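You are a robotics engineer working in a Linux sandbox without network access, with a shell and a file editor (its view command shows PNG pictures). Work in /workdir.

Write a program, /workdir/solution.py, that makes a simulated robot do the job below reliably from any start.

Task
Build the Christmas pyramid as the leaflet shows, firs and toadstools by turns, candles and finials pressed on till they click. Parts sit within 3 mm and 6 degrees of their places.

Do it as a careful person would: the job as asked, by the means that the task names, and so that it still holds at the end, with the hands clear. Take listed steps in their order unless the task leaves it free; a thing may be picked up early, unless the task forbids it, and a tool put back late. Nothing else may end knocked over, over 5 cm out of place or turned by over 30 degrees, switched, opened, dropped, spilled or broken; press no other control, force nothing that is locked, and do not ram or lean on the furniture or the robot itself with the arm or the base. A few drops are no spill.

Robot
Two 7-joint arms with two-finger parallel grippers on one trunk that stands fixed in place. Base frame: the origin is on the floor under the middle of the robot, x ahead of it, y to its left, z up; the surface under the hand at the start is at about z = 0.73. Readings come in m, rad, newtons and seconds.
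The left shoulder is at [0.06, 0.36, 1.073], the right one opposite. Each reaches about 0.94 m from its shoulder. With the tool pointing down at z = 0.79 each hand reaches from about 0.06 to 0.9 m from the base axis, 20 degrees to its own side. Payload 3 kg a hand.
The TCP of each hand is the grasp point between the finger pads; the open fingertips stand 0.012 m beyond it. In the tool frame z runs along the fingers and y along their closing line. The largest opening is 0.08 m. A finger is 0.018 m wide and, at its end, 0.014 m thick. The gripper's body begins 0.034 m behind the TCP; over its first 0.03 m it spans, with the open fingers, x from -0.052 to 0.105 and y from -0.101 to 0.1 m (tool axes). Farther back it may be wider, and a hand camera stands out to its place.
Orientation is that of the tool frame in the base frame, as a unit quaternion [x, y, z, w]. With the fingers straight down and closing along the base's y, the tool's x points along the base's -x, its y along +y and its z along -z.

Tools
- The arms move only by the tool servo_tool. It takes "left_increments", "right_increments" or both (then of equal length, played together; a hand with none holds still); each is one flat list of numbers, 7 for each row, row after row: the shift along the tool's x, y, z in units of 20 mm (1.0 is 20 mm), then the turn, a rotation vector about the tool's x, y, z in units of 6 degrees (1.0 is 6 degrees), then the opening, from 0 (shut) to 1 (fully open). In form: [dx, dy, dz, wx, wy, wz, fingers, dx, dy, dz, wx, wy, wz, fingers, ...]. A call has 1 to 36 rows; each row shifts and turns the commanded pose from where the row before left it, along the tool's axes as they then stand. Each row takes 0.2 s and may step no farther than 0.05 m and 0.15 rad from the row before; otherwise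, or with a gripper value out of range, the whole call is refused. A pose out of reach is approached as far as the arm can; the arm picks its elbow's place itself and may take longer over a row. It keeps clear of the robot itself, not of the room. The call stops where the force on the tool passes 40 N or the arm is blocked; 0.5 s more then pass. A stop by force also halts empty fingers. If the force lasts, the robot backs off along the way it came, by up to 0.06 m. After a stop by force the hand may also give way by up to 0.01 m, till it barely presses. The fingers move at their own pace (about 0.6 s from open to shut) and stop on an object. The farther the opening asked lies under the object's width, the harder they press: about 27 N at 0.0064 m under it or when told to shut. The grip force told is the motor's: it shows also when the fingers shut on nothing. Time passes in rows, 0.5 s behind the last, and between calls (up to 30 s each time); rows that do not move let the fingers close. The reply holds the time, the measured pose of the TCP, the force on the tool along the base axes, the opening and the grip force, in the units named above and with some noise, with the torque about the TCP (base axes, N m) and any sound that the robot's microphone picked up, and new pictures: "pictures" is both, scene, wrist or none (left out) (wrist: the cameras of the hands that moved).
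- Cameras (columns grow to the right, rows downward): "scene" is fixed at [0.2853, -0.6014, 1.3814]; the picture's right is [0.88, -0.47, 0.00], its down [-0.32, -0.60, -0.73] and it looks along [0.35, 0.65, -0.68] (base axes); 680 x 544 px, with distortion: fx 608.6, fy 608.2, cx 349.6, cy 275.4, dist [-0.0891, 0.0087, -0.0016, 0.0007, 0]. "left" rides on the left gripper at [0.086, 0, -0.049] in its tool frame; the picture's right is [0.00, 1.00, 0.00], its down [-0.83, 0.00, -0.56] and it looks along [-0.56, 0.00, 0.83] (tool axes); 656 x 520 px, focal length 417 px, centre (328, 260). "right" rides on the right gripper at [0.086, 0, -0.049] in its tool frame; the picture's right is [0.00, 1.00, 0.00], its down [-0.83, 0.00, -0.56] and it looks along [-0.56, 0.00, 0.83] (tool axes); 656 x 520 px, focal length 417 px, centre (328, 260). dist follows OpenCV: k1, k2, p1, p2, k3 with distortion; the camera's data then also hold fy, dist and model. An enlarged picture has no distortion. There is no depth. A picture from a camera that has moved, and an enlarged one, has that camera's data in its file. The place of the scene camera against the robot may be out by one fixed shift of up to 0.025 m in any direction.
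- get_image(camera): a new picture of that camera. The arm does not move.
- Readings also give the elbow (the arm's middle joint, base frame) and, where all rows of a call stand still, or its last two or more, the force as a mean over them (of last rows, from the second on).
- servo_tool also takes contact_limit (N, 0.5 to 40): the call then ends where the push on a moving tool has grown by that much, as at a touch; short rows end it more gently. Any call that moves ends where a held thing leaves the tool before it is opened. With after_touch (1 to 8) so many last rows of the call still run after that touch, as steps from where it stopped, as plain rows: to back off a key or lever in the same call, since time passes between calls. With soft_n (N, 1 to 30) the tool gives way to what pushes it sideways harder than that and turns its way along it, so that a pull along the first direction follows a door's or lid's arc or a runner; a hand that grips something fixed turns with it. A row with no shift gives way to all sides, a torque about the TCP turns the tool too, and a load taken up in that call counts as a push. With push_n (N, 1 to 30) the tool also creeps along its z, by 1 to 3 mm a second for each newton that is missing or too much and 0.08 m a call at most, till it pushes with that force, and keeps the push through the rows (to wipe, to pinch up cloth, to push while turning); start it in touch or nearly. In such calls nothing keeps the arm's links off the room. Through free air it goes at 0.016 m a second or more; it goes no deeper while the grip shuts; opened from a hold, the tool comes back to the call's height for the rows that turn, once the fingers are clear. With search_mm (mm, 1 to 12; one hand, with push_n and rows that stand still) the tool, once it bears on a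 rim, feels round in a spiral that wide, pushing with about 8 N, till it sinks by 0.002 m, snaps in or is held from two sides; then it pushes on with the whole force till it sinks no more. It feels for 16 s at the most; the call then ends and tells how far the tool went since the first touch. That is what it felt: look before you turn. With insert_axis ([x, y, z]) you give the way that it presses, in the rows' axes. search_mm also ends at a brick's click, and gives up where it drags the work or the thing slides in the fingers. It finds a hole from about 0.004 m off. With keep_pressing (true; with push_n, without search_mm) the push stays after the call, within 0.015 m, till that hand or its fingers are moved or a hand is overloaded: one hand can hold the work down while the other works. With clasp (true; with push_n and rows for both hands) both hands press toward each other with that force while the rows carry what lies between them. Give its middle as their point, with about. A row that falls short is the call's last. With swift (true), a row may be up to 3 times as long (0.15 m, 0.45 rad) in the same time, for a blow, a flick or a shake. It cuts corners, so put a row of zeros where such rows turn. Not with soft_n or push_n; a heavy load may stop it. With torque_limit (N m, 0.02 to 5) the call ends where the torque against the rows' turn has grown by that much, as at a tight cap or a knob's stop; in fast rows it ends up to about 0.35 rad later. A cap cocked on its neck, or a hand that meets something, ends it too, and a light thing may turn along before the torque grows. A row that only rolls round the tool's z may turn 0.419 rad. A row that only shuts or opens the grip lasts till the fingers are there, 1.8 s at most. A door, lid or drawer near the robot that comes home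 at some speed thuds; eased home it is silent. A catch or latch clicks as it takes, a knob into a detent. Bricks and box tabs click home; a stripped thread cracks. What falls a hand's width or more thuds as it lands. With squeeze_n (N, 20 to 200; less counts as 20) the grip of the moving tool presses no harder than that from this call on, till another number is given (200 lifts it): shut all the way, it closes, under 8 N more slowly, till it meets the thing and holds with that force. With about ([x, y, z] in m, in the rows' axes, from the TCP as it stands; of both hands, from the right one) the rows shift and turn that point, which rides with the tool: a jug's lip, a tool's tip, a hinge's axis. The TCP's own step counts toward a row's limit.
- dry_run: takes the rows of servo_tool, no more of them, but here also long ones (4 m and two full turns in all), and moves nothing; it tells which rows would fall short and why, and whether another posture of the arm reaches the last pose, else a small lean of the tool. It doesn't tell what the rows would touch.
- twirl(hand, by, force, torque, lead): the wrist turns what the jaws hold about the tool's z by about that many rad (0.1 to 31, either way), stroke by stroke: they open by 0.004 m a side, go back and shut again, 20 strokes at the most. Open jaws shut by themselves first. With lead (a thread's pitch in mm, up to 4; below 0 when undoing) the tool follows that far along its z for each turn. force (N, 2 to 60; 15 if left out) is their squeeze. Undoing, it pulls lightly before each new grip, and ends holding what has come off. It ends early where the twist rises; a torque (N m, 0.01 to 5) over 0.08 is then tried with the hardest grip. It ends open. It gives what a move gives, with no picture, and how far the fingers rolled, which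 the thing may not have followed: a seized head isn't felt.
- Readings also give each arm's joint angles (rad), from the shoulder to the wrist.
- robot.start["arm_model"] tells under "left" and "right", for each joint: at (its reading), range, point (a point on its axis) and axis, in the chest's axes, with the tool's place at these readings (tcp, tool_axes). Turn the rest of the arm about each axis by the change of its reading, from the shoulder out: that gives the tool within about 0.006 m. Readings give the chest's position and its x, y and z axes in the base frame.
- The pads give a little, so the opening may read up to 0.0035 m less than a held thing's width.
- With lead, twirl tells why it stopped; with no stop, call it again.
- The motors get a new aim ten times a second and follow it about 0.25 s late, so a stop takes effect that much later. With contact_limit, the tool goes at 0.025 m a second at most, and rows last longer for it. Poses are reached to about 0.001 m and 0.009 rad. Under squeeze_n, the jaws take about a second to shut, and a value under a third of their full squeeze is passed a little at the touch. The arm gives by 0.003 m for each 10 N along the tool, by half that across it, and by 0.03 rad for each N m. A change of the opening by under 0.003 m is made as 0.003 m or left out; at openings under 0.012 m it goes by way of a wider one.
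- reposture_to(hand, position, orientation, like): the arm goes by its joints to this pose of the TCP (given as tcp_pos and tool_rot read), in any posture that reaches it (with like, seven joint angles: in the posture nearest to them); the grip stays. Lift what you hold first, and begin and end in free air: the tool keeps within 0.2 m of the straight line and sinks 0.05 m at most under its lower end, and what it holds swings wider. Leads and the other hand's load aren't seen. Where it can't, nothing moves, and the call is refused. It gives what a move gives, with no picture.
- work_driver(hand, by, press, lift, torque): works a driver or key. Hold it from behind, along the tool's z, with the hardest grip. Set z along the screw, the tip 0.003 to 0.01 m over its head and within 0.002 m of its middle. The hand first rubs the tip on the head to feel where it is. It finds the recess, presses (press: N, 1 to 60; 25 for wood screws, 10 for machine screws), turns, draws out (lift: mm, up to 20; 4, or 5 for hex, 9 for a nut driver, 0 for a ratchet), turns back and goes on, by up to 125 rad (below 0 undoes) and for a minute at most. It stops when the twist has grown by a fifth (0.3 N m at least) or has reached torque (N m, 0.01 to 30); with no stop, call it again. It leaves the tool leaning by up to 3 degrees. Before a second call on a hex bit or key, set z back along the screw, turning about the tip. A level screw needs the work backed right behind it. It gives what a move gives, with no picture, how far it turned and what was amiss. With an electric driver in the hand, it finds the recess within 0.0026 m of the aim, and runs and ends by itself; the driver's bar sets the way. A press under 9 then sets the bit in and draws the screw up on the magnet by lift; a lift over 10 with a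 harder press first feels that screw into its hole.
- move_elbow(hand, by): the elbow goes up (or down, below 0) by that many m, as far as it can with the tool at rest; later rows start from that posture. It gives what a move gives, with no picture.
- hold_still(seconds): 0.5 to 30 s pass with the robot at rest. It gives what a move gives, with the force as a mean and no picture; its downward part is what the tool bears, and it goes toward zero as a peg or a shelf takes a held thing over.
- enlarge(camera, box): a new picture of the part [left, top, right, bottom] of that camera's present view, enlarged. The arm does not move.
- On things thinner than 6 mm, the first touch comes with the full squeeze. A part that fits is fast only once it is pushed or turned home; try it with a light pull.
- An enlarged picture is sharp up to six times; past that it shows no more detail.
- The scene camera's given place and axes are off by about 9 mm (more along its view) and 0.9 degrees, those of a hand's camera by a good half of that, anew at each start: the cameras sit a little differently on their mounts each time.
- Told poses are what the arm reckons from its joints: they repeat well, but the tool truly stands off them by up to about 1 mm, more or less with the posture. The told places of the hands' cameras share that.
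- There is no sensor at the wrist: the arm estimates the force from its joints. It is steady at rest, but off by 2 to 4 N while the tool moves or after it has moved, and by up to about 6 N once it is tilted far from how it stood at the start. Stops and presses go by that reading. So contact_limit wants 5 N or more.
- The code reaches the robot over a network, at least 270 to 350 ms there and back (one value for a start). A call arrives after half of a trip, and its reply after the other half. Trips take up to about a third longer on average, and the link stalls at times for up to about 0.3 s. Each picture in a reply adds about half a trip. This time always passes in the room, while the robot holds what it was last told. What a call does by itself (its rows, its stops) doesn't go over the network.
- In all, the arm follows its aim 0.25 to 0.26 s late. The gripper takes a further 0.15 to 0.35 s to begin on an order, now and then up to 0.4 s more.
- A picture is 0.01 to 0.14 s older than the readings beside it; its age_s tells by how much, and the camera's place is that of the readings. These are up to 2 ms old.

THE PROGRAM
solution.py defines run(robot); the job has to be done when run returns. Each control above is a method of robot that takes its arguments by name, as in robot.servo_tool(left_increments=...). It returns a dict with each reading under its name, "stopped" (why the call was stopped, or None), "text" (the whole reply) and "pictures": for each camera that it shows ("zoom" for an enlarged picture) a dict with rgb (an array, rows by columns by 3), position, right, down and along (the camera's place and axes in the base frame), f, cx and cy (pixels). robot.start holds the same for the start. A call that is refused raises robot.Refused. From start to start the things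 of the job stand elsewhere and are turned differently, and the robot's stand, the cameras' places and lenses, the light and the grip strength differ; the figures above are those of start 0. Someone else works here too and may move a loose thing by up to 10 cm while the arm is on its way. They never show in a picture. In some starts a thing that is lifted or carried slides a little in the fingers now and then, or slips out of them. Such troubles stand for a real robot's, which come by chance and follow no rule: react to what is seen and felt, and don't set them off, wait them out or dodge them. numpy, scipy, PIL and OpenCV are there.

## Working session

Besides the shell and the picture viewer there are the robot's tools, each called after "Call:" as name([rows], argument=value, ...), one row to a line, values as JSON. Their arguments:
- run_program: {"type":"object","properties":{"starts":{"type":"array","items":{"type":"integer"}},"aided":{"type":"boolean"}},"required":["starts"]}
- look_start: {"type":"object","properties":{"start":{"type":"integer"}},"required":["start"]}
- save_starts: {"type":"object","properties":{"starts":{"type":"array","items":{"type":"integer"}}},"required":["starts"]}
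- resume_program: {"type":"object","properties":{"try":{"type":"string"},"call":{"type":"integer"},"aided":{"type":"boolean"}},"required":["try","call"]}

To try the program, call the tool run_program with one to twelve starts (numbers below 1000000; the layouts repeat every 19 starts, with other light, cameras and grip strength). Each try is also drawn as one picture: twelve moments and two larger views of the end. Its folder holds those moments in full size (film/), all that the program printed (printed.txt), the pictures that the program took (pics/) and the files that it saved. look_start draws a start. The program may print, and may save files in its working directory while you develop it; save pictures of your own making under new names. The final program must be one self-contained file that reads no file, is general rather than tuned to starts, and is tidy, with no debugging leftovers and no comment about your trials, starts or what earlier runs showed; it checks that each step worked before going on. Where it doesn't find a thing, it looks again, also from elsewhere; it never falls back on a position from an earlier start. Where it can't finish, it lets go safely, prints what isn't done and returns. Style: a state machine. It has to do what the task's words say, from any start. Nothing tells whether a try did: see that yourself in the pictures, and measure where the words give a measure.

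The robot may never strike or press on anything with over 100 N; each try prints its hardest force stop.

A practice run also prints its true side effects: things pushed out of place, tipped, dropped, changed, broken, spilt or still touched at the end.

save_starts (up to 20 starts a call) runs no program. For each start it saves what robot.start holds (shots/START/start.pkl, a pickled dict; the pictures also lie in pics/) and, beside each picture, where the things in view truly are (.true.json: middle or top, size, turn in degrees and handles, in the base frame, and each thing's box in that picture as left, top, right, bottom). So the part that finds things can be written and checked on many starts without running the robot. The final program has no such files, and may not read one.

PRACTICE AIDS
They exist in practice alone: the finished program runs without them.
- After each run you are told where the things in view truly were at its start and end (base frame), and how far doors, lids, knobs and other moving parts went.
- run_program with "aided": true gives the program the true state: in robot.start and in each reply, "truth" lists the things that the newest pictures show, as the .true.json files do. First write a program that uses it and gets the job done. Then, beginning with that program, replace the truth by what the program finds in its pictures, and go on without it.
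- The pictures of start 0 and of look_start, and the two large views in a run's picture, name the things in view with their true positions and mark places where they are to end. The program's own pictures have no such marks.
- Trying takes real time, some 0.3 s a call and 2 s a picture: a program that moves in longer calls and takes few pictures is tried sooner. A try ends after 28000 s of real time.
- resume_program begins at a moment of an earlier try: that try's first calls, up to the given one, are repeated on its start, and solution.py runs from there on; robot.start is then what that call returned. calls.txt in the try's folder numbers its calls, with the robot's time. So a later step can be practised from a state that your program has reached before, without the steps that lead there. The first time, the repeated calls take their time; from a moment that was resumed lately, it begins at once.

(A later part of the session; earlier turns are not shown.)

View /workdir/view/a.png

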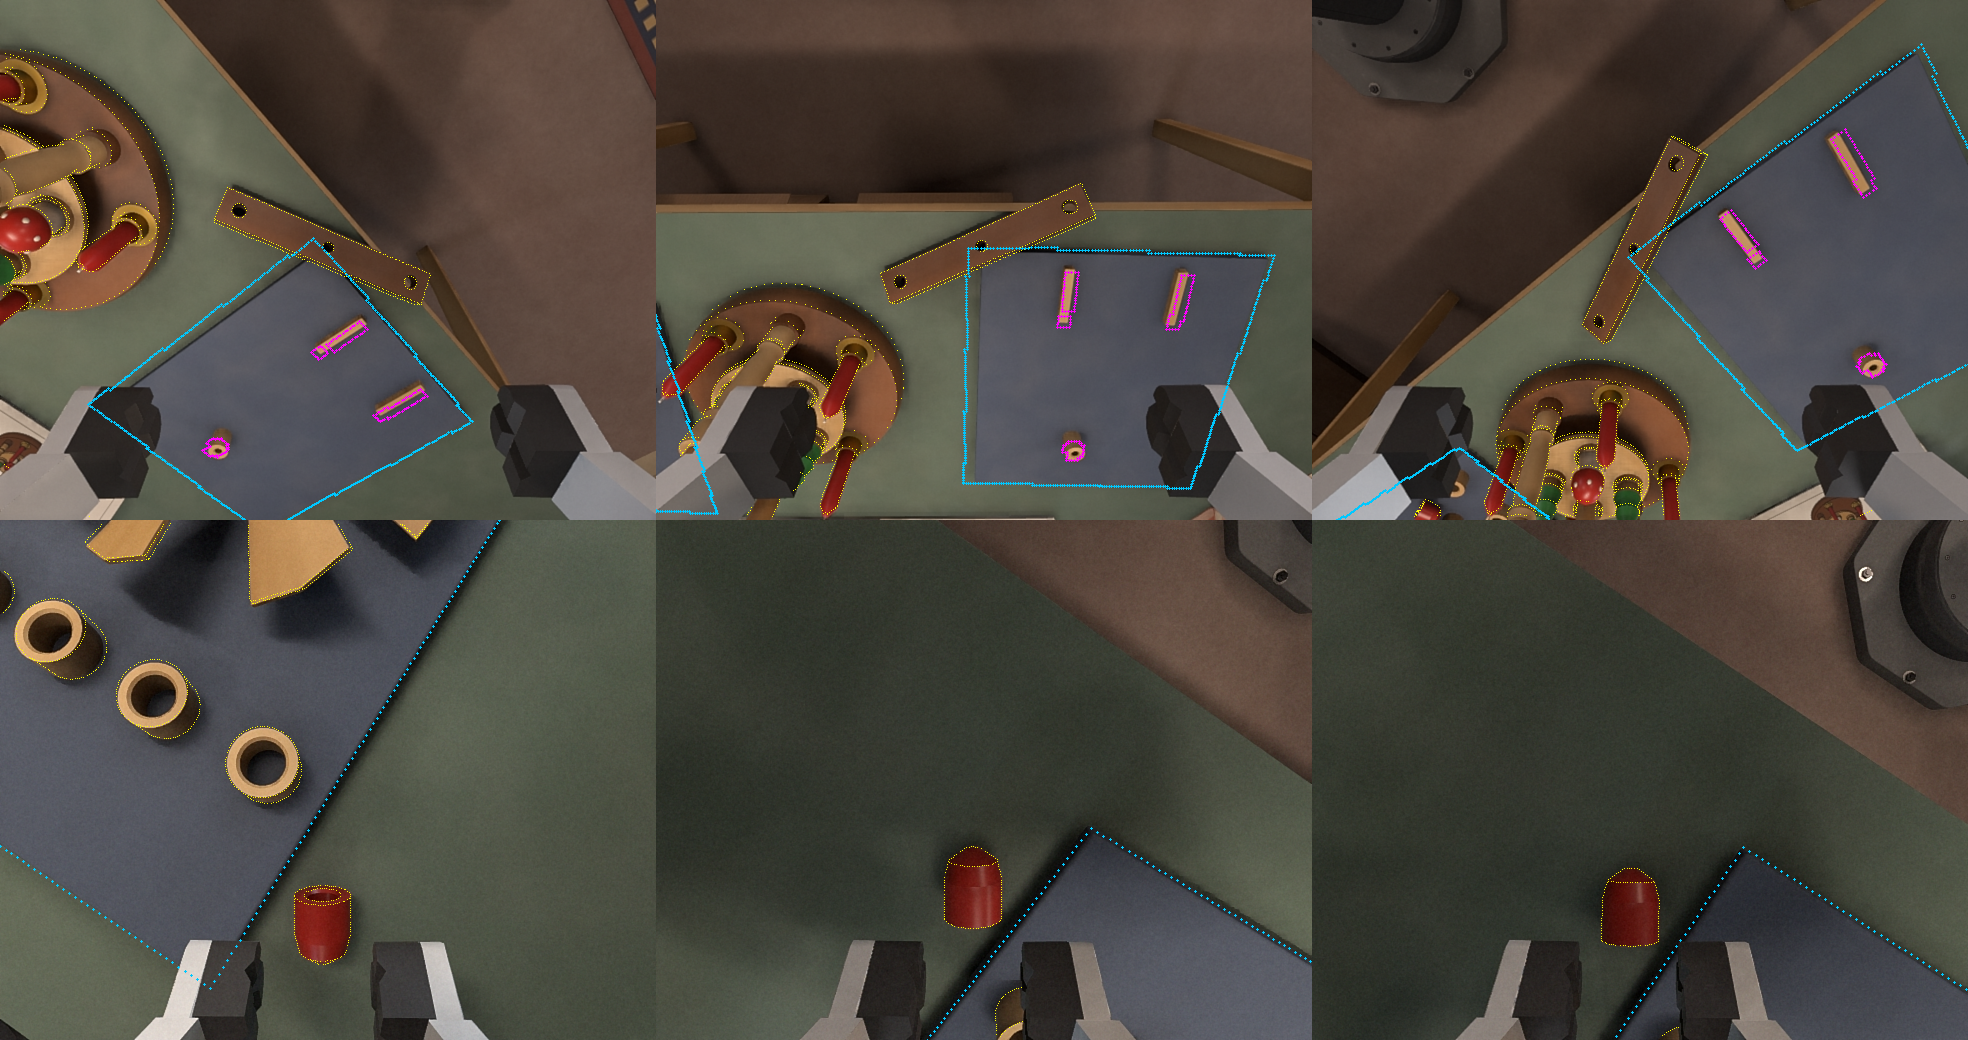

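```bash
cd /workdir && wc -l src/*.py && cat src/a_geom.py src/b_parts.py src/c_fit.py
```

```text
   270 src/a_geom.py
   139 src/b_parts.py
   334 src/c_fit.py
   476 src/d_find.py
   137 src/e_arm.py
   319 src/f_plan.py
    94 src/g_hand.py
   436 src/h_job.py
  2205 total
import collections
import copy
import functools
import itertools
import math
import re

import cv2
import numpy as np
from scipy.sparse.csgraph import dijkstra
from scipy.spatial.transform import Rotation

MM = 1e-3
DEG = math.pi / 180
UP = np.array([0.0, 0.0, 1.0])
HANDS = ("left", "right")
TABLE_TOP, BOARD_TOP = 0.73, 0.74
PLAIN, RED, GREEN, WOOD, BROWN, WHITE, BOARD, TABLE = range(8)


# ------------------------------------------------------------------ poses

def unit(v):
    v = np.asarray(v, float)
    return v / (np.linalg.norm(v, axis=-1, keepdims=True) + 1e-12)


def norm(v):
    return np.linalg.norm(v, axis=-1)


def turn(rotvec):
    return Rotation.from_rotvec(rotvec).as_matrix()


def rotvec(matrix):
    return Rotation.from_matrix(matrix).as_rotvec()


def pose(p=(0, 0, 0), rot=None):
    """A 4 x 4 pose from a position and a rotation matrix."""
    t = np.eye(4)
    t[:3, 3] = p
    if rot is not None:
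        t[:3, :3] = rot
    return t


def inverse(t):
    return np.linalg.inv(t)


def apply(t, points):
    return np.asarray(points, float) @ t[:3, :3].T + t[:3, 3]


def shifted(t, step):
    out = np.array(t, float)
    out[..., :3, 3] += step
    return out


def spin(angle):
    return pose(rot=turn(UP * angle))


def heading(angle):
    return np.array([math.cos(angle), math.sin(angle), 0.0])


def yaw_of(t):
    return math.atan2(t[1, 0], t[0, 0])


def levelled(t, height=TABLE_TOP):
    """The pose set upright at that height."""
    return pose((t[0, 3], t[1, 3], height)) @ spin(yaw_of(t))


def wrap(angle, period=2 * math.pi):
    return (angle + period / 2) % period - period / 2


def angle_between(a, b):
    return math.atan2(norm(np.cross(a, b)), np.dot(a, b))


def aligning(a, b):
    """The least rotation that brings the direction a to b."""
    axis = np.cross(a, b)
    if norm(axis) < 1e-9:
        axis = np.cross(a, (1.0, 0.0, 0.0) if abs(a[0]) < 0.9 else (0.0, 1.0, 0.0))
    return turn(unit(axis) * angle_between(a, b))


def blend(a, b, share):
    """The pose at that share of the straight way from a to b."""
    rot = a[:3, :3] @ turn(rotvec(a[:3, :3].T @ b[:3, :3]) * share)
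    return pose(a[:3, 3] + (b[:3, 3] - a[:3, 3]) * share, rot)


def matched(now, goal, turned):
    """The pose nearest to now that looks like goal, for a turned part or else for one with two like ends."""
    if turned:
        return pose(goal[:3, 3], aligning(now[:3, 2], goal[:3, 2]) @ now[:3, :3])
    return min(goal, goal @ spin(math.pi), key=lambda at: apart(now, at)[1])


def apart(a, b):
    """Distance and angle between two poses."""
    return norm(a[:3, 3] - b[:3, 3]), norm(rotvec(a[:3, :3].T @ b[:3, :3]))


# ------------------------------------------------------------------ shapes

class Shape:
    """A rigid thing made of turned solids and prisms; it is described in mm and kept in m."""

    def __init__(self):
        self.cones = np.zeros((0, 6))      # x, y, r0, z0, r1, z1
        self.outlined = np.zeros(0, bool)  # cones whose outline is looked for
        self.blocks = []                   # the normals and offsets of each one's faces
        self.pieces = []                   # the corners of convex pieces that cover it all
        self.creases = np.zeros((0, 13))   # point, tangent, the two faces' normals, sharp
        self.skin = np.zeros((0, 7))       # point, normal, colour

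    def lathe(self, profile, at=(0, 0), faint=()):
        """Adds a turned solid: rows of radius, height and the colour from there on, bottom first."""
        rz = np.array([row[:2] for row in profile], float) * MM
        centre = np.array([at[0], at[1], 0]) * MM
        step = np.diff(rz, axis=0)
        normals = unit(np.column_stack([step[:, 1], -step[:, 0]]))
        colours = list(itertools.accumulate((row[2:] for row in profile), lambda a, b: b or a))
        rows = [[*centre[:2], *a, *b] for a, b in zip(rz, rz[1:])]
        self.cones = np.vstack([self.cones, rows])
        rim = np.array([heading(k * math.pi / 10) for k in range(20)])
        self.pieces += [np.vstack([centre + rim * r + UP * z for r, z in (a, b)])
                        for a, b in zip(rz, rz[1:]) if b[1] > a[1]]
        self.outlined = np.r_[self.outlined, normals[:, 0] > 0.2]
        for i in range(1, len(rz) - 1):
            if i in faint or rz[i, 0] < 1.5 * MM:
                continue
            out = self.ring(rz[i, 0], 0.8 * MM)
            sharp = normals[i - 1] @ normals[i] < 0.8 or colours[i - 1] != colours[i]
            self.add_creases(centre + out * rz[i, 0] + UP * rz[i, 1], np.cross(UP, out),
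                             out * normals[i - 1, 0] + UP * normals[i - 1, 1],
                             out * normals[i, 0] + UP * normals[i, 1], sharp)
        pitch = max(2.2 * MM, rz[:, 0].max() / 9)
        for a, d, n, colour in zip(rz, step, normals, colours):
            count = int(round(norm(d) / pitch)) if colour and colour[0] != PLAIN else 0
            for k in range(count):
                r, z = a + d * (k + 0.5) / count
                out = self.ring(r, pitch)
                self.add_skin(centre + out * r + UP * z, out * n[0] + UP * n[1], colour[0])
        return self

    def prism(self, outline, z0, z1, colour=PLAIN, frame=np.eye(4), edged=True):
        """Adds a convex outline, listed anticlockwise, drawn out from z0 to z1 in the given frame."""
        rot, origin = frame[:3, :3], frame[:3, 3] / MM
        low, high = (np.array([(x, y, z) for x, y in outline]) @ rot.T + origin for z in (z0, z1))
        up = rot[:, 2]
        sides = unit(np.cross(np.roll(low, -1, 0) - low, up))
        normals = np.vstack([sides, up, -up])
        self.blocks.append((normals, np.sum(normals * np.vstack([low, high[:1], low[:1]]), 1) * MM))
        self.pieces.append(np.vstack([low, high]) * MM)
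        for i in range(len(low) if edged else 0):
            self.line(low[i - 1], low[i], sides[i - 1], -up)
            self.line(high[i - 1], high[i], sides[i - 1], up)
            self.line(low[i], high[i], sides[i - 1], sides[i])
        if colour != PLAIN:
            first, last = np.min(outline, 0), np.max(outline, 0)
            grid = first + (last - first) * (np.mgrid[:18, :6].reshape(2, -1).T + 0.5) / (18, 6)
            for z, side in ((z0, -1), (z1, 1)):
                points = (np.column_stack([grid, np.full(len(grid), z)]) @ rot.T + origin) * MM
                inside = np.all(points @ sides.T < self.blocks[-1][1][:-2] - 1.5 * MM, 1)
                self.add_skin(points[inside], up * side, colour)
        return self

    def line(self, a, b, face, other, sharp=True):
        """Adds a straight edge between two faces."""
        a, b = np.array(a) * MM, np.array(b) * MM
        count = max(2, int(norm(b - a) / (0.8 * MM)))
        self.add_creases(a + np.outer((np.arange(count) + 0.5) / count, b - a), unit(b - a), face, other, sharp)
        return self

    def bare(self):
        """The same edges on a shape that hides nothing."""
        shape = Shape()
        shape.creases, shape.pieces = self.creases, self.pieces
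        return shape

    @property
    def see_through(self):
        return not self.blocks and not len(self.cones)

    def add_creases(self, points, tangents, faces, others, sharp):
        parts = [np.broadcast_to(v, points.shape) for v in (points, tangents, faces, others)]
        self.creases = np.vstack([self.creases, np.column_stack(parts + [np.full(len(points), sharp)])])

    def add_skin(self, points, normals, colour):
        rows = [points, np.broadcast_to(normals, points.shape), np.full(len(points), colour)]
        self.skin = np.vstack([self.skin, np.column_stack(rows)])

    @staticmethod
    def ring(radius, pitch):
        count = max(6, int(round(2 * math.pi * radius / pitch)))
        angles = (np.arange(count) + 0.5) * 2 * math.pi / count
        return np.column_stack([np.cos(angles), np.sin(angles), np.zeros(count)])

    def corners(self):
        return np.vstack(self.pieces)

    def ball(self):
        """Middle and radius of a ball round the whole shape."""
        low, high = self.corners.min(0), self.corners.max(0)
        return (low + high) / 2, norm(high - low) / 2

    def edges(self, eye):
        """Points of the edges that face the eye, their tangents, the way out, and which are outline."""
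        c = self.creases
        ray = unit(eye - c[:, :3])
        a, b = np.sum(ray * c[:, 6:9], 1), np.sum(ray * c[:, 9:12], 1)
        rim = (a > 0) != (b > 0)
        keep = rim | ((np.minimum(a, b) > 0.06) & (c[:, 12] > 0))
        points, tangents, outs, rims = [c[keep, :3]], [c[keep, 3:6]], [c[keep, 6:9] + c[keep, 9:12]], [rim[keep]]
        for x, y, r0, z0, r1, z1 in self.cones[self.outlined]:
            slope = (r1 - r0) / (z1 - z0)
            cosine = (r0 + slope * (eye[2] - z0)) / max(math.hypot(eye[0] - x, eye[1] - y), 1e-9)
            if abs(cosine) > 0.98:
                continue
            count = max(1, int(math.hypot(r1 - r0, z1 - z0) / (0.8 * MM)))
            for side in (-1, 1):
                out = heading(math.atan2(eye[1] - y, eye[0] - x) + side * math.acos(cosine))
                along = out * (r1 - r0) + UP * (z1 - z0)
                points.append(np.array([x, y, z0]) + out * r0 + np.outer((np.arange(count) + 0.5) / count, along))
                tangents.append(np.tile(unit(along), (count, 1)))
                outs.append(np.tile(out - UP * slope, (count, 1)))
                rims.append(np.ones(count, bool))
        return np.vstack(points), np.vstack(tangents), unit(np.vstack(outs)), np.concatenate(rims)

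    def hides(self, points, eye):
        """Which of the points this shape hides from the eye; both are given in its own frame."""
        hidden = np.zeros(len(points), bool)
        d = eye - points
        with np.errstate(divide="ignore", invalid="ignore"):
            if len(self.cones):
                x, y, r0, z0, r1, z1 = self.cones.T
                px, py, pz = points[:, :1] - x, points[:, 1:2] - y, points[:, 2:]
                dx, dy, dz = d[:, :1], d[:, 1:2], d[:, 2:]
                flat = np.abs(z1 - z0) < 1e-9
                t = (z0 - pz) / dz
                r = np.hypot(px + t * dx, py + t * dy)
                hit = flat & (t > 0) & (t < 1) & ((r - r0) * (r - r1) < 0)
                slope = (r1 - r0) / np.where(flat, 1, z1 - z0)
                here = r0 + slope * (pz - z0)
                qa = dx * dx + dy * dy - (slope * dz) ** 2
                qb = px * dx + py * dy - here * slope * dz
                root = np.sqrt(qb * qb - qa * (px * px + py * py - here * here))
                for t in ((-qb - root) / qa, (-qb + root) / qa):
                    z = pz + t * dz
                    hit |= ~flat & (t > 0) & (t < 1) & ((z - z0) * (z - z1) < 0)
                hidden |= hit.any(1)
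            for normals, offsets in self.blocks:
                rate = d @ normals.T
                t = (offsets - points @ normals.T) / np.where(np.abs(rate) < 1e-12, 1e-12, rate)
                near, far = np.where(rate < -1e-12, t, 0).max(1), np.where(rate < -1e-12, 1, t).min(1)
                hidden |= np.maximum(near, 0) < np.minimum(far, 1)
        return hidden


# ------------------------------------------------------------------ the parts, in mm

FOOT_TOP, SOCKET_CIRCLE, SOCKET_FLOOR, CUP_CIRCLE, CUP_FLOOR = 24, 72, 25, 76, 26
DISC_TOP, SEAT_CIRCLE, VANE_SEAT, ROD_TOP = 28, 35, 161.5, 178
SHOULDER, PILLAR_TOP, BEAM_HEIGHT = 123, 147, 12
QUARTERS = [heading(math.pi / 4 + k * math.pi / 2) for k in range(4)]


def foot_shape():
    shape = Shape().lathe([(0, 0), (95, 0, BROWN), (96, 15), (92.7, 24), (0, 24)], faint=(2,))
    shape.lathe([(8, 24), (8, 44), (5.2, 44), (3.2, 41.5), (3.2, 24), (0, 24)])
    for side in (-1, 1):
        shape.lathe([(12, 24), (12, 38), (6.4, 38), (5.3, 36.8), (5.3, 24), (0, 24)],
                    (side * SOCKET_CIRCLE, 0), faint=(3,))
    for way in QUARTERS:
        shape.lathe([(14, 24), (16, 26), (10.5, 26), (10.5, 39), (8.7, 39), (7.3, 37), (7.3, 26), (0, 26)],
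                    way * CUP_CIRCLE, faint=(2, 5))
    return shape


def turntable_shape():
    shape = Shape().lathe([(0, 0), (1.7, 0), (3, 1.5), (3, 22), (53, 22), (54, 23, WOOD), (54, 28), (8, 28),
                           (8, 100), (5, 106, PLAIN), (3, 106), (3, 176.5), (0.7, 178), (0, 178)])
    for way in QUARTERS:
        shape.lathe([(13.5, 28), (13.5, 34), (11.6, 34), (10.4, 32.8), (10.4, 28)], way * SEAT_CIRCLE, faint=(3,))
    return shape


def beam_shape():
    shape = Shape().prism([(-86, -13), (86, -13), (86, 13), (-86, 13)], 0, 12, BROWN)
    for x, r in ((-SOCKET_CIRCLE, 5.25), (0, 4.35), (SOCKET_CIRCLE, 5.25)):
        shape.lathe([(r + 1, 12), (r, 12), (r, 0)], (x, 0))
    return shape


def vane_shape():
    shape = Shape().lathe([(0, 0), (14, 0), (14, 24), (10, 24, RED), (10, 44), (5, 49), (0, 49)])
    for k in range(8):
        frame = spin(k * math.pi / 4) @ pose(UP * 14.2 * MM, turn((25 * DEG, 0, 0)))
        shape.prism([(12, -4.1), (80, -19), (84.2, 0), (80, 19), (12, 4.1)], -0.6, 1, WOOD, frame)
    return shape


def leaflet_shape():
    """The leaning sheet. It is known by its lower end and by the table in front of that."""
    frame = pose(rot=turn((0, 30.5 * DEG, 0)) @ np.array([[0, 0, -1], [-1, 0, 0], [0, 1, 0]]))
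    shape = Shape().prism([(-210, 0), (210, 0), (210, 297), (-210, 297)], -1, 0, PLAIN, frame)
    sheet = np.mgrid[-200:201:20, 10:60:16, :1].reshape(3, -1).T * MM
    shape.add_skin(apply(frame, sheet), frame[:3, 2], WHITE)
    shape.add_skin(np.mgrid[-30:-9:20, -200:201:20, :1].reshape(3, -1).T * MM, UP, TABLE)
    return shape


def ring_profile(bore, base=0):
    return [(0, base), (11.8, base, WOOD), (11.8, base + 14), (bore + 0.8, base + 14), (bore, base + 13.2), (bore, base)]


def stack(*rows, at=(0, 0)):
    """Balls along an upright line; each row gives a radius and the first and last height of its middles."""
    return [(at[0], at[1], z, r) for r, z0, z1 in rows for z in np.linspace(z0, z1, 1 + math.ceil((z1 - z0) / r))]


def disc(radius, z, r):
    """Balls that fill a level disc."""
    rings = np.arange(radius - r, 0, -2 * r)
    return [(*(way[:2] * ring), z, r) for ring in rings for way in Shape.ring(ring, 1.5 * r)]


class Kind:
    """A kind of part: its looks, the balls that stand for it in clearance checks, how it can lie and be held.

    rests are the tilts (degrees) at which it can rest, each with its lift (mm) off the ground.
    grips are heights on its axis with its width there, the best first. plug is how deep it goes in.
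    period is the range of its headings that differ, and mark the colour by which it is first spotted.
    bore is that of the ring on a board in which it may stand; potted is its shape together with that ring.
< truncated lines 358-463 >
...     hues, odds = self.hues - self.cast.astype(np.float32), np.full(self.hues.shape[:2] + (8,), 0.08, np.float32)
        for colour, (a, b, spread) in HUES.items():
            off, way = hues - np.float32(a), np.float32(b) - np.float32(a)
            off -= np.clip(off @ way / (way @ way), 0, 1)[..., None] * way
            odds[..., colour] = np.exp(-0.5 * (off[..., 0] ** 2 + off[..., 1] ** 2) / spread ** 2)
        return odds / odds.sum(2, keepdims=True)

    def uncovered(self, bodies):
        """1 for the pixels in which neither the hand nor any of the bodies show, else 0."""
        mask = np.ones(self.rgb.shape[:2], np.uint8)
        for body in [*self.screens, *bodies]:
            key = body.shape, body.pose.tobytes(), self.pose.tobytes()
            if key not in self.shadows:
                pieces = [apply(body.pose, piece) for piece in body.shape.pieces]
                pieces = [points[(points - self.eye) @ self.pose[:3, 2] > 0.01] for points in pieces]
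                self.shadows[key] = [cv2.convexHull(np.round(self.project(points)).astype(np.int32))
                                     for points in pieces if len(points) > 2]
            for hull in self.shadows[key]:
                cv2.fillConvexPoly(mask, hull, 0)
        return cv2.erode(mask, np.ones((3, 3), np.uint8))

    def lookup(self, image, points, *channels):
        """The image's values where the points show; 0 for those outside of it."""
        pixels = self.project(points)
        x, y = np.moveaxis(np.clip(pixels + 0.5, 0, self.size - 1).astype(np.int32), -1, 0)
        return image[(y, x, *channels)] * self.inside(pixels, 0)

    @property
    def eye(self):
        return self.pose[:3, 3]

    def project(self, points):
        d = (points - self.eye) @ self.pose[:3, :3]
        return self.f * d[..., :2] / np.maximum(d[..., 2:], 1e-3) + self.centre

    def inside(self, pixels, border=3):
        return np.all((pixels > border) & (pixels < self.size - 1 - border), axis=-1)

    def rays(self, pixels):
        d = (np.asarray(pixels, float) - self.centre) / self.f
        return np.concatenate([d, np.ones_like(d[..., :1])], -1) @ self.pose[:3, :3].T

    def on_level(self, pixels, z):
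        d = self.rays(pixels)
        return self.eye + d * (z - self.eye[2]) / np.minimum(d[..., 2:], -1e-3)

    @staticmethod
    def read(image, pixels):
        flat = pixels.reshape(-1, 2).astype(np.float32)
        padded = np.vstack([flat, np.zeros((-len(flat) % 256 or 256, 2), np.float32)]).reshape(-1, 256, 2)
        out = cv2.remap(image, padded, None, cv2.INTER_LINEAR, borderMode=cv2.BORDER_REPLICATE)
        return out.reshape(-1, *image.shape[2:])[:len(flat)].reshape(pixels.shape[:-1] + image.shape[2:])

    def grain(self, blur):
        """Direction and strength of the edges at every pixel, as a doubled angle."""
        if blur not in self.maps:
            level = cv2.blur(self.image[..., 0], (5, 5))[..., None] + 20
            gx = cv2.Sobel(self.image, cv2.CV_32F, 1, 0, scale=1 / 8) / level
            gy = cv2.Sobel(self.image, cv2.CV_32F, 0, 1, scale=1 / 8) / level
            xx, yy, xy = (gx * gx).sum(2), (gy * gy).sum(2), (gx * gy).sum(2)
            doubled = np.dstack([xx - yy, 2 * xy]) / (xx + yy + 0.035 ** 2)[..., None]
            self.maps[blur] = cv2.GaussianBlur(doubled, (0, 0), blur)
        return self.maps[blur]

    def profiles(self, pixels, normals, reach):
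        """Along each normal: the places of the edges and how much each is worth."""
        steps = np.arange(-reach - 2, reach + 3, dtype=float)
        line = pixels[:, None] + normals[:, None] * steps[:, None]
        side = normals[:, None, ::-1] * (1, -1)
        values = sum(self.read(self.image, line + side * k) for k in (-1.5, 0, 1.5)) / 3
        slope = norm(values[:, 2:] - values[:, :-2]) / 2
        left, mid, right = slope[:, :-2], slope[:, 1:-1], slope[:, 2:]
        strength = mid / (values[:, 2:-2, 0] + 20)
        worth = ((mid > left) & (mid >= right)) * strength ** 2 / (strength ** 2 + 0.025 ** 2)
        worth *= 0.5 + 0.5 * np.minimum(1, strength / 0.12)
        return steps[2:-2] + np.clip((right - left) / np.maximum(4 * mid - 2 * left - 2 * right, 1e-6), -1, 1), worth


class Body:
    """A shape at a pose."""

    def __init__(self, shape, at):
        self.shape, self.pose = shape, np.array(at, float)

    def hides(self, points, eye):
        back = inverse(self.pose)
        points, eye = apply(back, points), apply(back, eye)
        middle, radius = self.shape.ball
        d = eye - points
        share = np.clip(np.sum((middle - points) * d, 1) / np.sum(d * d, 1), 0, 1)
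        near = norm(points + d * share[:, None] - middle) < radius
        hidden = np.zeros(len(points), bool)
        if near.any():
            hidden[near] = self.shape.hides(points[near], eye)
        return hidden


def unhidden(points, eye, bodies):
    seen = np.ones(len(points), bool)
    for body in bodies:
        if seen.any():
            seen[seen] = ~body.hides(points[seen], eye)
    return seen


def visible_edges(body, view, others, most=400):
    """The body's edge points that the view shows: in its own frame, with their normals in the picture."""
    local, tangents, outs, rims = body.shape.edges(apply(inverse(body.pose), view.eye))
    points = apply(body.pose, local)
    pixels = view.project(points)
    keep = np.flatnonzero(view.inside(pixels))
    keep = keep[::max(1, len(keep) // (2 * most))]
    lifted = points[keep] + outs[keep] @ body.pose[:3, :3].T * 0.15 * MM
    screens = [body] + [b for b in others if b is not body] + view.screens * (not body.shape.see_through)
    keep = keep[unhidden(lifted, view.eye, screens)]
    along = view.project(points[keep] + tangents[keep] @ body.pose[:3, :3].T * 0.1 * MM) - pixels[keep]
    length = np.cumsum(norm(along) / 0.1 * 0.8)
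    if len(keep):
        pick = np.diff(np.r_[-1, length // max(2.5, length[-1] / most)]) > 0
        keep, along = keep[pick], along[pick]
    return local[keep], unit(along[:, ::-1] * (1, -1)), rims[keep]


def edge_scores(body, views, poses, others=(), blur=1.5):
    """How well the pictures' edges agree with each of the poses, which lie near the body's."""
    total, count = np.zeros(len(poses)), 0
    for view in views:
        local, n, _ = visible_edges(body, view, others, most=150)
        if len(local):
            pixels = view.project(local @ np.swapaxes(poses[:, :3, :3], 1, 2) + poses[:, None, :3, 3])
            doubled = np.column_stack([n[:, 0] ** 2 - n[:, 1] ** 2, 2 * n[:, 0] * n[:, 1]])
            total += np.sum(np.sum(view.read(view.grain(blur), pixels) * doubled, 2) * view.inside(pixels, 0), 1)
            count += len(local)
    return total / max(count, 1)


class Play:
    """How far a pose may be off: shifts (mm) and turns (degrees) along a frame's axes, about its origin."""

    def __init__(self, frame, shifts, turns):
        self.pivot = frame[:3, 3].copy()
        self.basis = np.zeros((6, 6))
        self.basis[:3, :3] = frame[:3, :3] * np.multiply(shifts, MM)
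        self.basis[3:, 3:] = frame[:3, :3] * np.multiply(turns, DEG)

    def motion(self, amounts):
        twist = self.basis @ amounts
        rot = turn(twist[3:])
        return pose(self.pivot - rot @ self.pivot + twist[:3], rot)

    def effect(self, points, gradients):
        return np.hstack([gradients, np.cross(points - self.pivot, gradients)]) @ self.basis


class Fit:
    """Moves bodies and views, each within its play, till the bodies' edges lie on those in the pictures.

    plays pairs a list of bodies or views that move as one with their Play. A play of views with
    local set acts in each camera's own frame: that is the camera's seat on its mount.
    """

    def __init__(self, pairs, plays, others=(), reach=4 * MM, local=None):
        self.pairs, self.plays, self.local = pairs, plays, local
        self.amounts = np.zeros((len(plays), 6))
        self.first = {item: item.pose for items, _ in plays for item in items}
        self.others = list(dict.fromkeys(list(others) + [body for body, _ in pairs]))
        self.support, self.counts = {}, {}
        for share in (1, 0.35, 0):
            self.descend([self.observe(body, view, reach * share) for body, view in pairs])

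    def observe(self, body, view, reach):
        local, normals, _ = visible_edges(body, view, self.others)
        points = apply(body.pose, local)
        self.counts[body, view], self.support[body, view] = len(local), 0.0
        if len(local) < 4:
            return None
        pixels = view.project(points)
        width = int(np.clip(reach * view.f / np.median(norm(points - view.eye)), 4, 40))
        return (body, view, local, normals, pixels, width) + view.profiles(pixels, normals, width)

    def descend(self, found):
        for share in (1, 0.7, 0.5, 0.35, 0.25, 0.18):
            matrix, vector = np.eye(self.amounts.size), -self.amounts.ravel()
            for body, view, local, normals, first, width, places, worth in filter(None, found):
                points = apply(body.pose, local)
                pixels = view.project(points)
                miss = places - np.sum((pixels - first) * normals, 1)[:, None]
                spread = max(0.9, width * share / 2)
                odds = worth * np.exp(-0.5 * (miss / spread) ** 2)
                mass = odds.sum(1)
                weight = mass / (mass + 0.15)
                self.support[body, view] = float(np.mean(np.max((np.abs(miss) < 1.3) * worth, 1) > 0.15))
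                depth = (points - view.eye) @ view.pose[:3, 2]
                lean = -np.sum(normals * (pixels - view.centre), 1)
                gradients = np.column_stack([normals * view.f, lean]) / depth[:, None] @ view.pose[:3, :3].T
                rows = np.hstack([self.effect(k, body, view, points, gradients) for k in range(len(self.plays))])
                weight *= min(1.0, 60 / len(local)) / (0.3 + 0.2 * spread) ** 2
                matrix += rows.T @ (rows * weight[:, None])
                vector += rows.T @ (weight * np.sum(odds * miss, 1) / (mass + 1e-9))
            self.covariance = np.linalg.inv(matrix)
            self.amounts += (self.covariance @ vector).reshape(-1, 6)
            self.place()

    def effect(self, k, body, view, points, gradients):
        items, play = self.plays[k]
        if (body in items) == (view in items):
            return np.zeros((len(points), 6))
        if body in items:
            return play.effect(points, gradients)
        if play is self.local:
            return -play.effect(apply(inverse(view.pose), points), gradients @ view.pose[:3, :3])
        return -play.effect(points, gradients)

    def place(self):
        for item, first in self.first.items():
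            item.pose = first
        for (items, play), amounts in zip(self.plays, self.amounts):
            motion = play.motion(amounts)
            for item in items:
                item.pose = item.pose @ motion if play is self.local else motion @ item.pose

    def quality(self, *bodies):
        """The share of the bodies' edge points that have an edge of a picture on them."""
        keys = [key for key in self.counts if key[0] in bodies]
        return sum(self.support[k] * self.counts[k] for k in keys) / (sum(self.counts[k] for k in keys) + 6)


@functools.lru_cache(maxsize=None)
def finger_shape(opening):
    """The fingers in the tool's frame, with the edges of their pads that the hand's camera sees."""
    shape, front = Shape(), (1, 0, 0)
    for side in (-1, 1):
        def at(y):
            return side * (opening / 2 + y)

        shape.line((8.75, at(1), -6), (8.75, at(8), -6), front, -UP)
        shape.line((-8.75, at(1), -5.9), (-8.75, at(7.5), -5.9), (-1, 0, 0), -UP)
        shape.line((8.75, at(8.54), -5), (8.75, at(8.54), 7), front, front)
        shape.line((8.75, at(13.4), -5), (8.75, at(13.3), 7), front, (0, side, 0))
        shape.line((7, at(2), 10.28), (7, at(12), 10.28), front, UP)
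        for outline in ([(0, -6), (13.8, -6), (13.8, 10), (0, 10)], [(14, -34), (28, -34), (15, -6), (7, -6)]):
            shape.prism([(at(y), z) for y, z in outline][::side], -8.75, 8.75,
                        frame=pose(rot=np.eye(3)[[2, 0, 1]]), edged=False)
    return shape


def seat(views, mount):
    for view in views:
        view.pose = view.told @ mount
    return mount


def seat_by_fingers(views):
    """Finds roughly how one camera sits on its mount, from the dark pads and bright backs of the fingers."""
    pairs = [(Body(view.fingers.shape.bare(), view.tool), view) for view in views]
    steps, scores, results = np.mgrid[-12:13, -12:13, -24:25:2].reshape(3, -1).T * MM, 0, []
    seat(views, np.eye(4))
    for pad, view in pairs:
        poses = shifted(np.tile(pad.pose, (len(steps), 1, 1)), -steps @ view.told[:3, :3].T)
        scores += edge_scores(pad, [view], poses, blur=2)
        light = np.log(view.image[..., 0] + 8)
        for side in (-1, 1):
            probes = [(8.75, side * (view.opening / 2 / MM + y), z, 0) for y in (4, 7.3, 9.8, 12.2) for z in (-4.5, 1, 7)]
            values = view.read(light, view.project(carried(poses, np.array(probes) * MM)[..., :3]))
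            scores += 0.375 * np.clip(values[:, 6:].min(1) - values[:, :6].max(1), 0, 0.4)
    for step in steps[np.argsort(-scores)[:3]]:
        seat(views, pose(step))
        sliding = Play(np.eye(4), 5, 0.3)
        fit = Fit(pairs, [(views, sliding)], local=sliding, reach=1.5 * MM)
        results.append((fit.quality(*dict(pairs)), inverse(views[0].told) @ views[0].pose))
    seat(views, max(results, key=lambda result: result[0])[1])


def seat_by_foot(views, foot):
    """Finds exactly how the camera sits, from the fingers and the foot; gives that and how well they fit."""
    pads = {view: Body(view.fingers.shape.bare(), view.tool) for view in views}
    rough, grasp_point, results = inverse(views[0].told) @ views[0].pose, inverse(LENS)[:3, 3], []
    for lean in [np.zeros(3)] + [0.9 * DEG * heading(k * math.pi / 3) for k in range(6)]:
        first = seat(views, pose(grasp_point, turn(lean)) @ pose(-grasp_point) @ rough)
        for view, pad in pads.items():
            pad.pose = view.tool
        trial, seating = Body(foot.shape, levelled(foot.pose)), Play(np.eye(4), 4, 0.6)
        plays = [(views, seating), ([trial], Play(trial.pose, (6, 6, 1), (0.05, 0.05, 4)))]
        plays += [([view, pad], Play(view.tool, 0.5, 0.06)) for view, pad in pads.items()]
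        fit = Fit([(body, view) for view in views for body in (pads[view], trial)], plays, local=seating, reach=6 * MM)
        quality = min(fit.quality(trial), np.mean([fit.quality(pad) for pad in pads.values()]) + 0.05)
        results.append((quality, first @ seating.motion(fit.amounts[0]), trial.pose))
        if quality > 0.82:
            break
    quality, mount, foot.pose = max(results, key=lambda result: result[0])
    return seat(views, mount), quality
```

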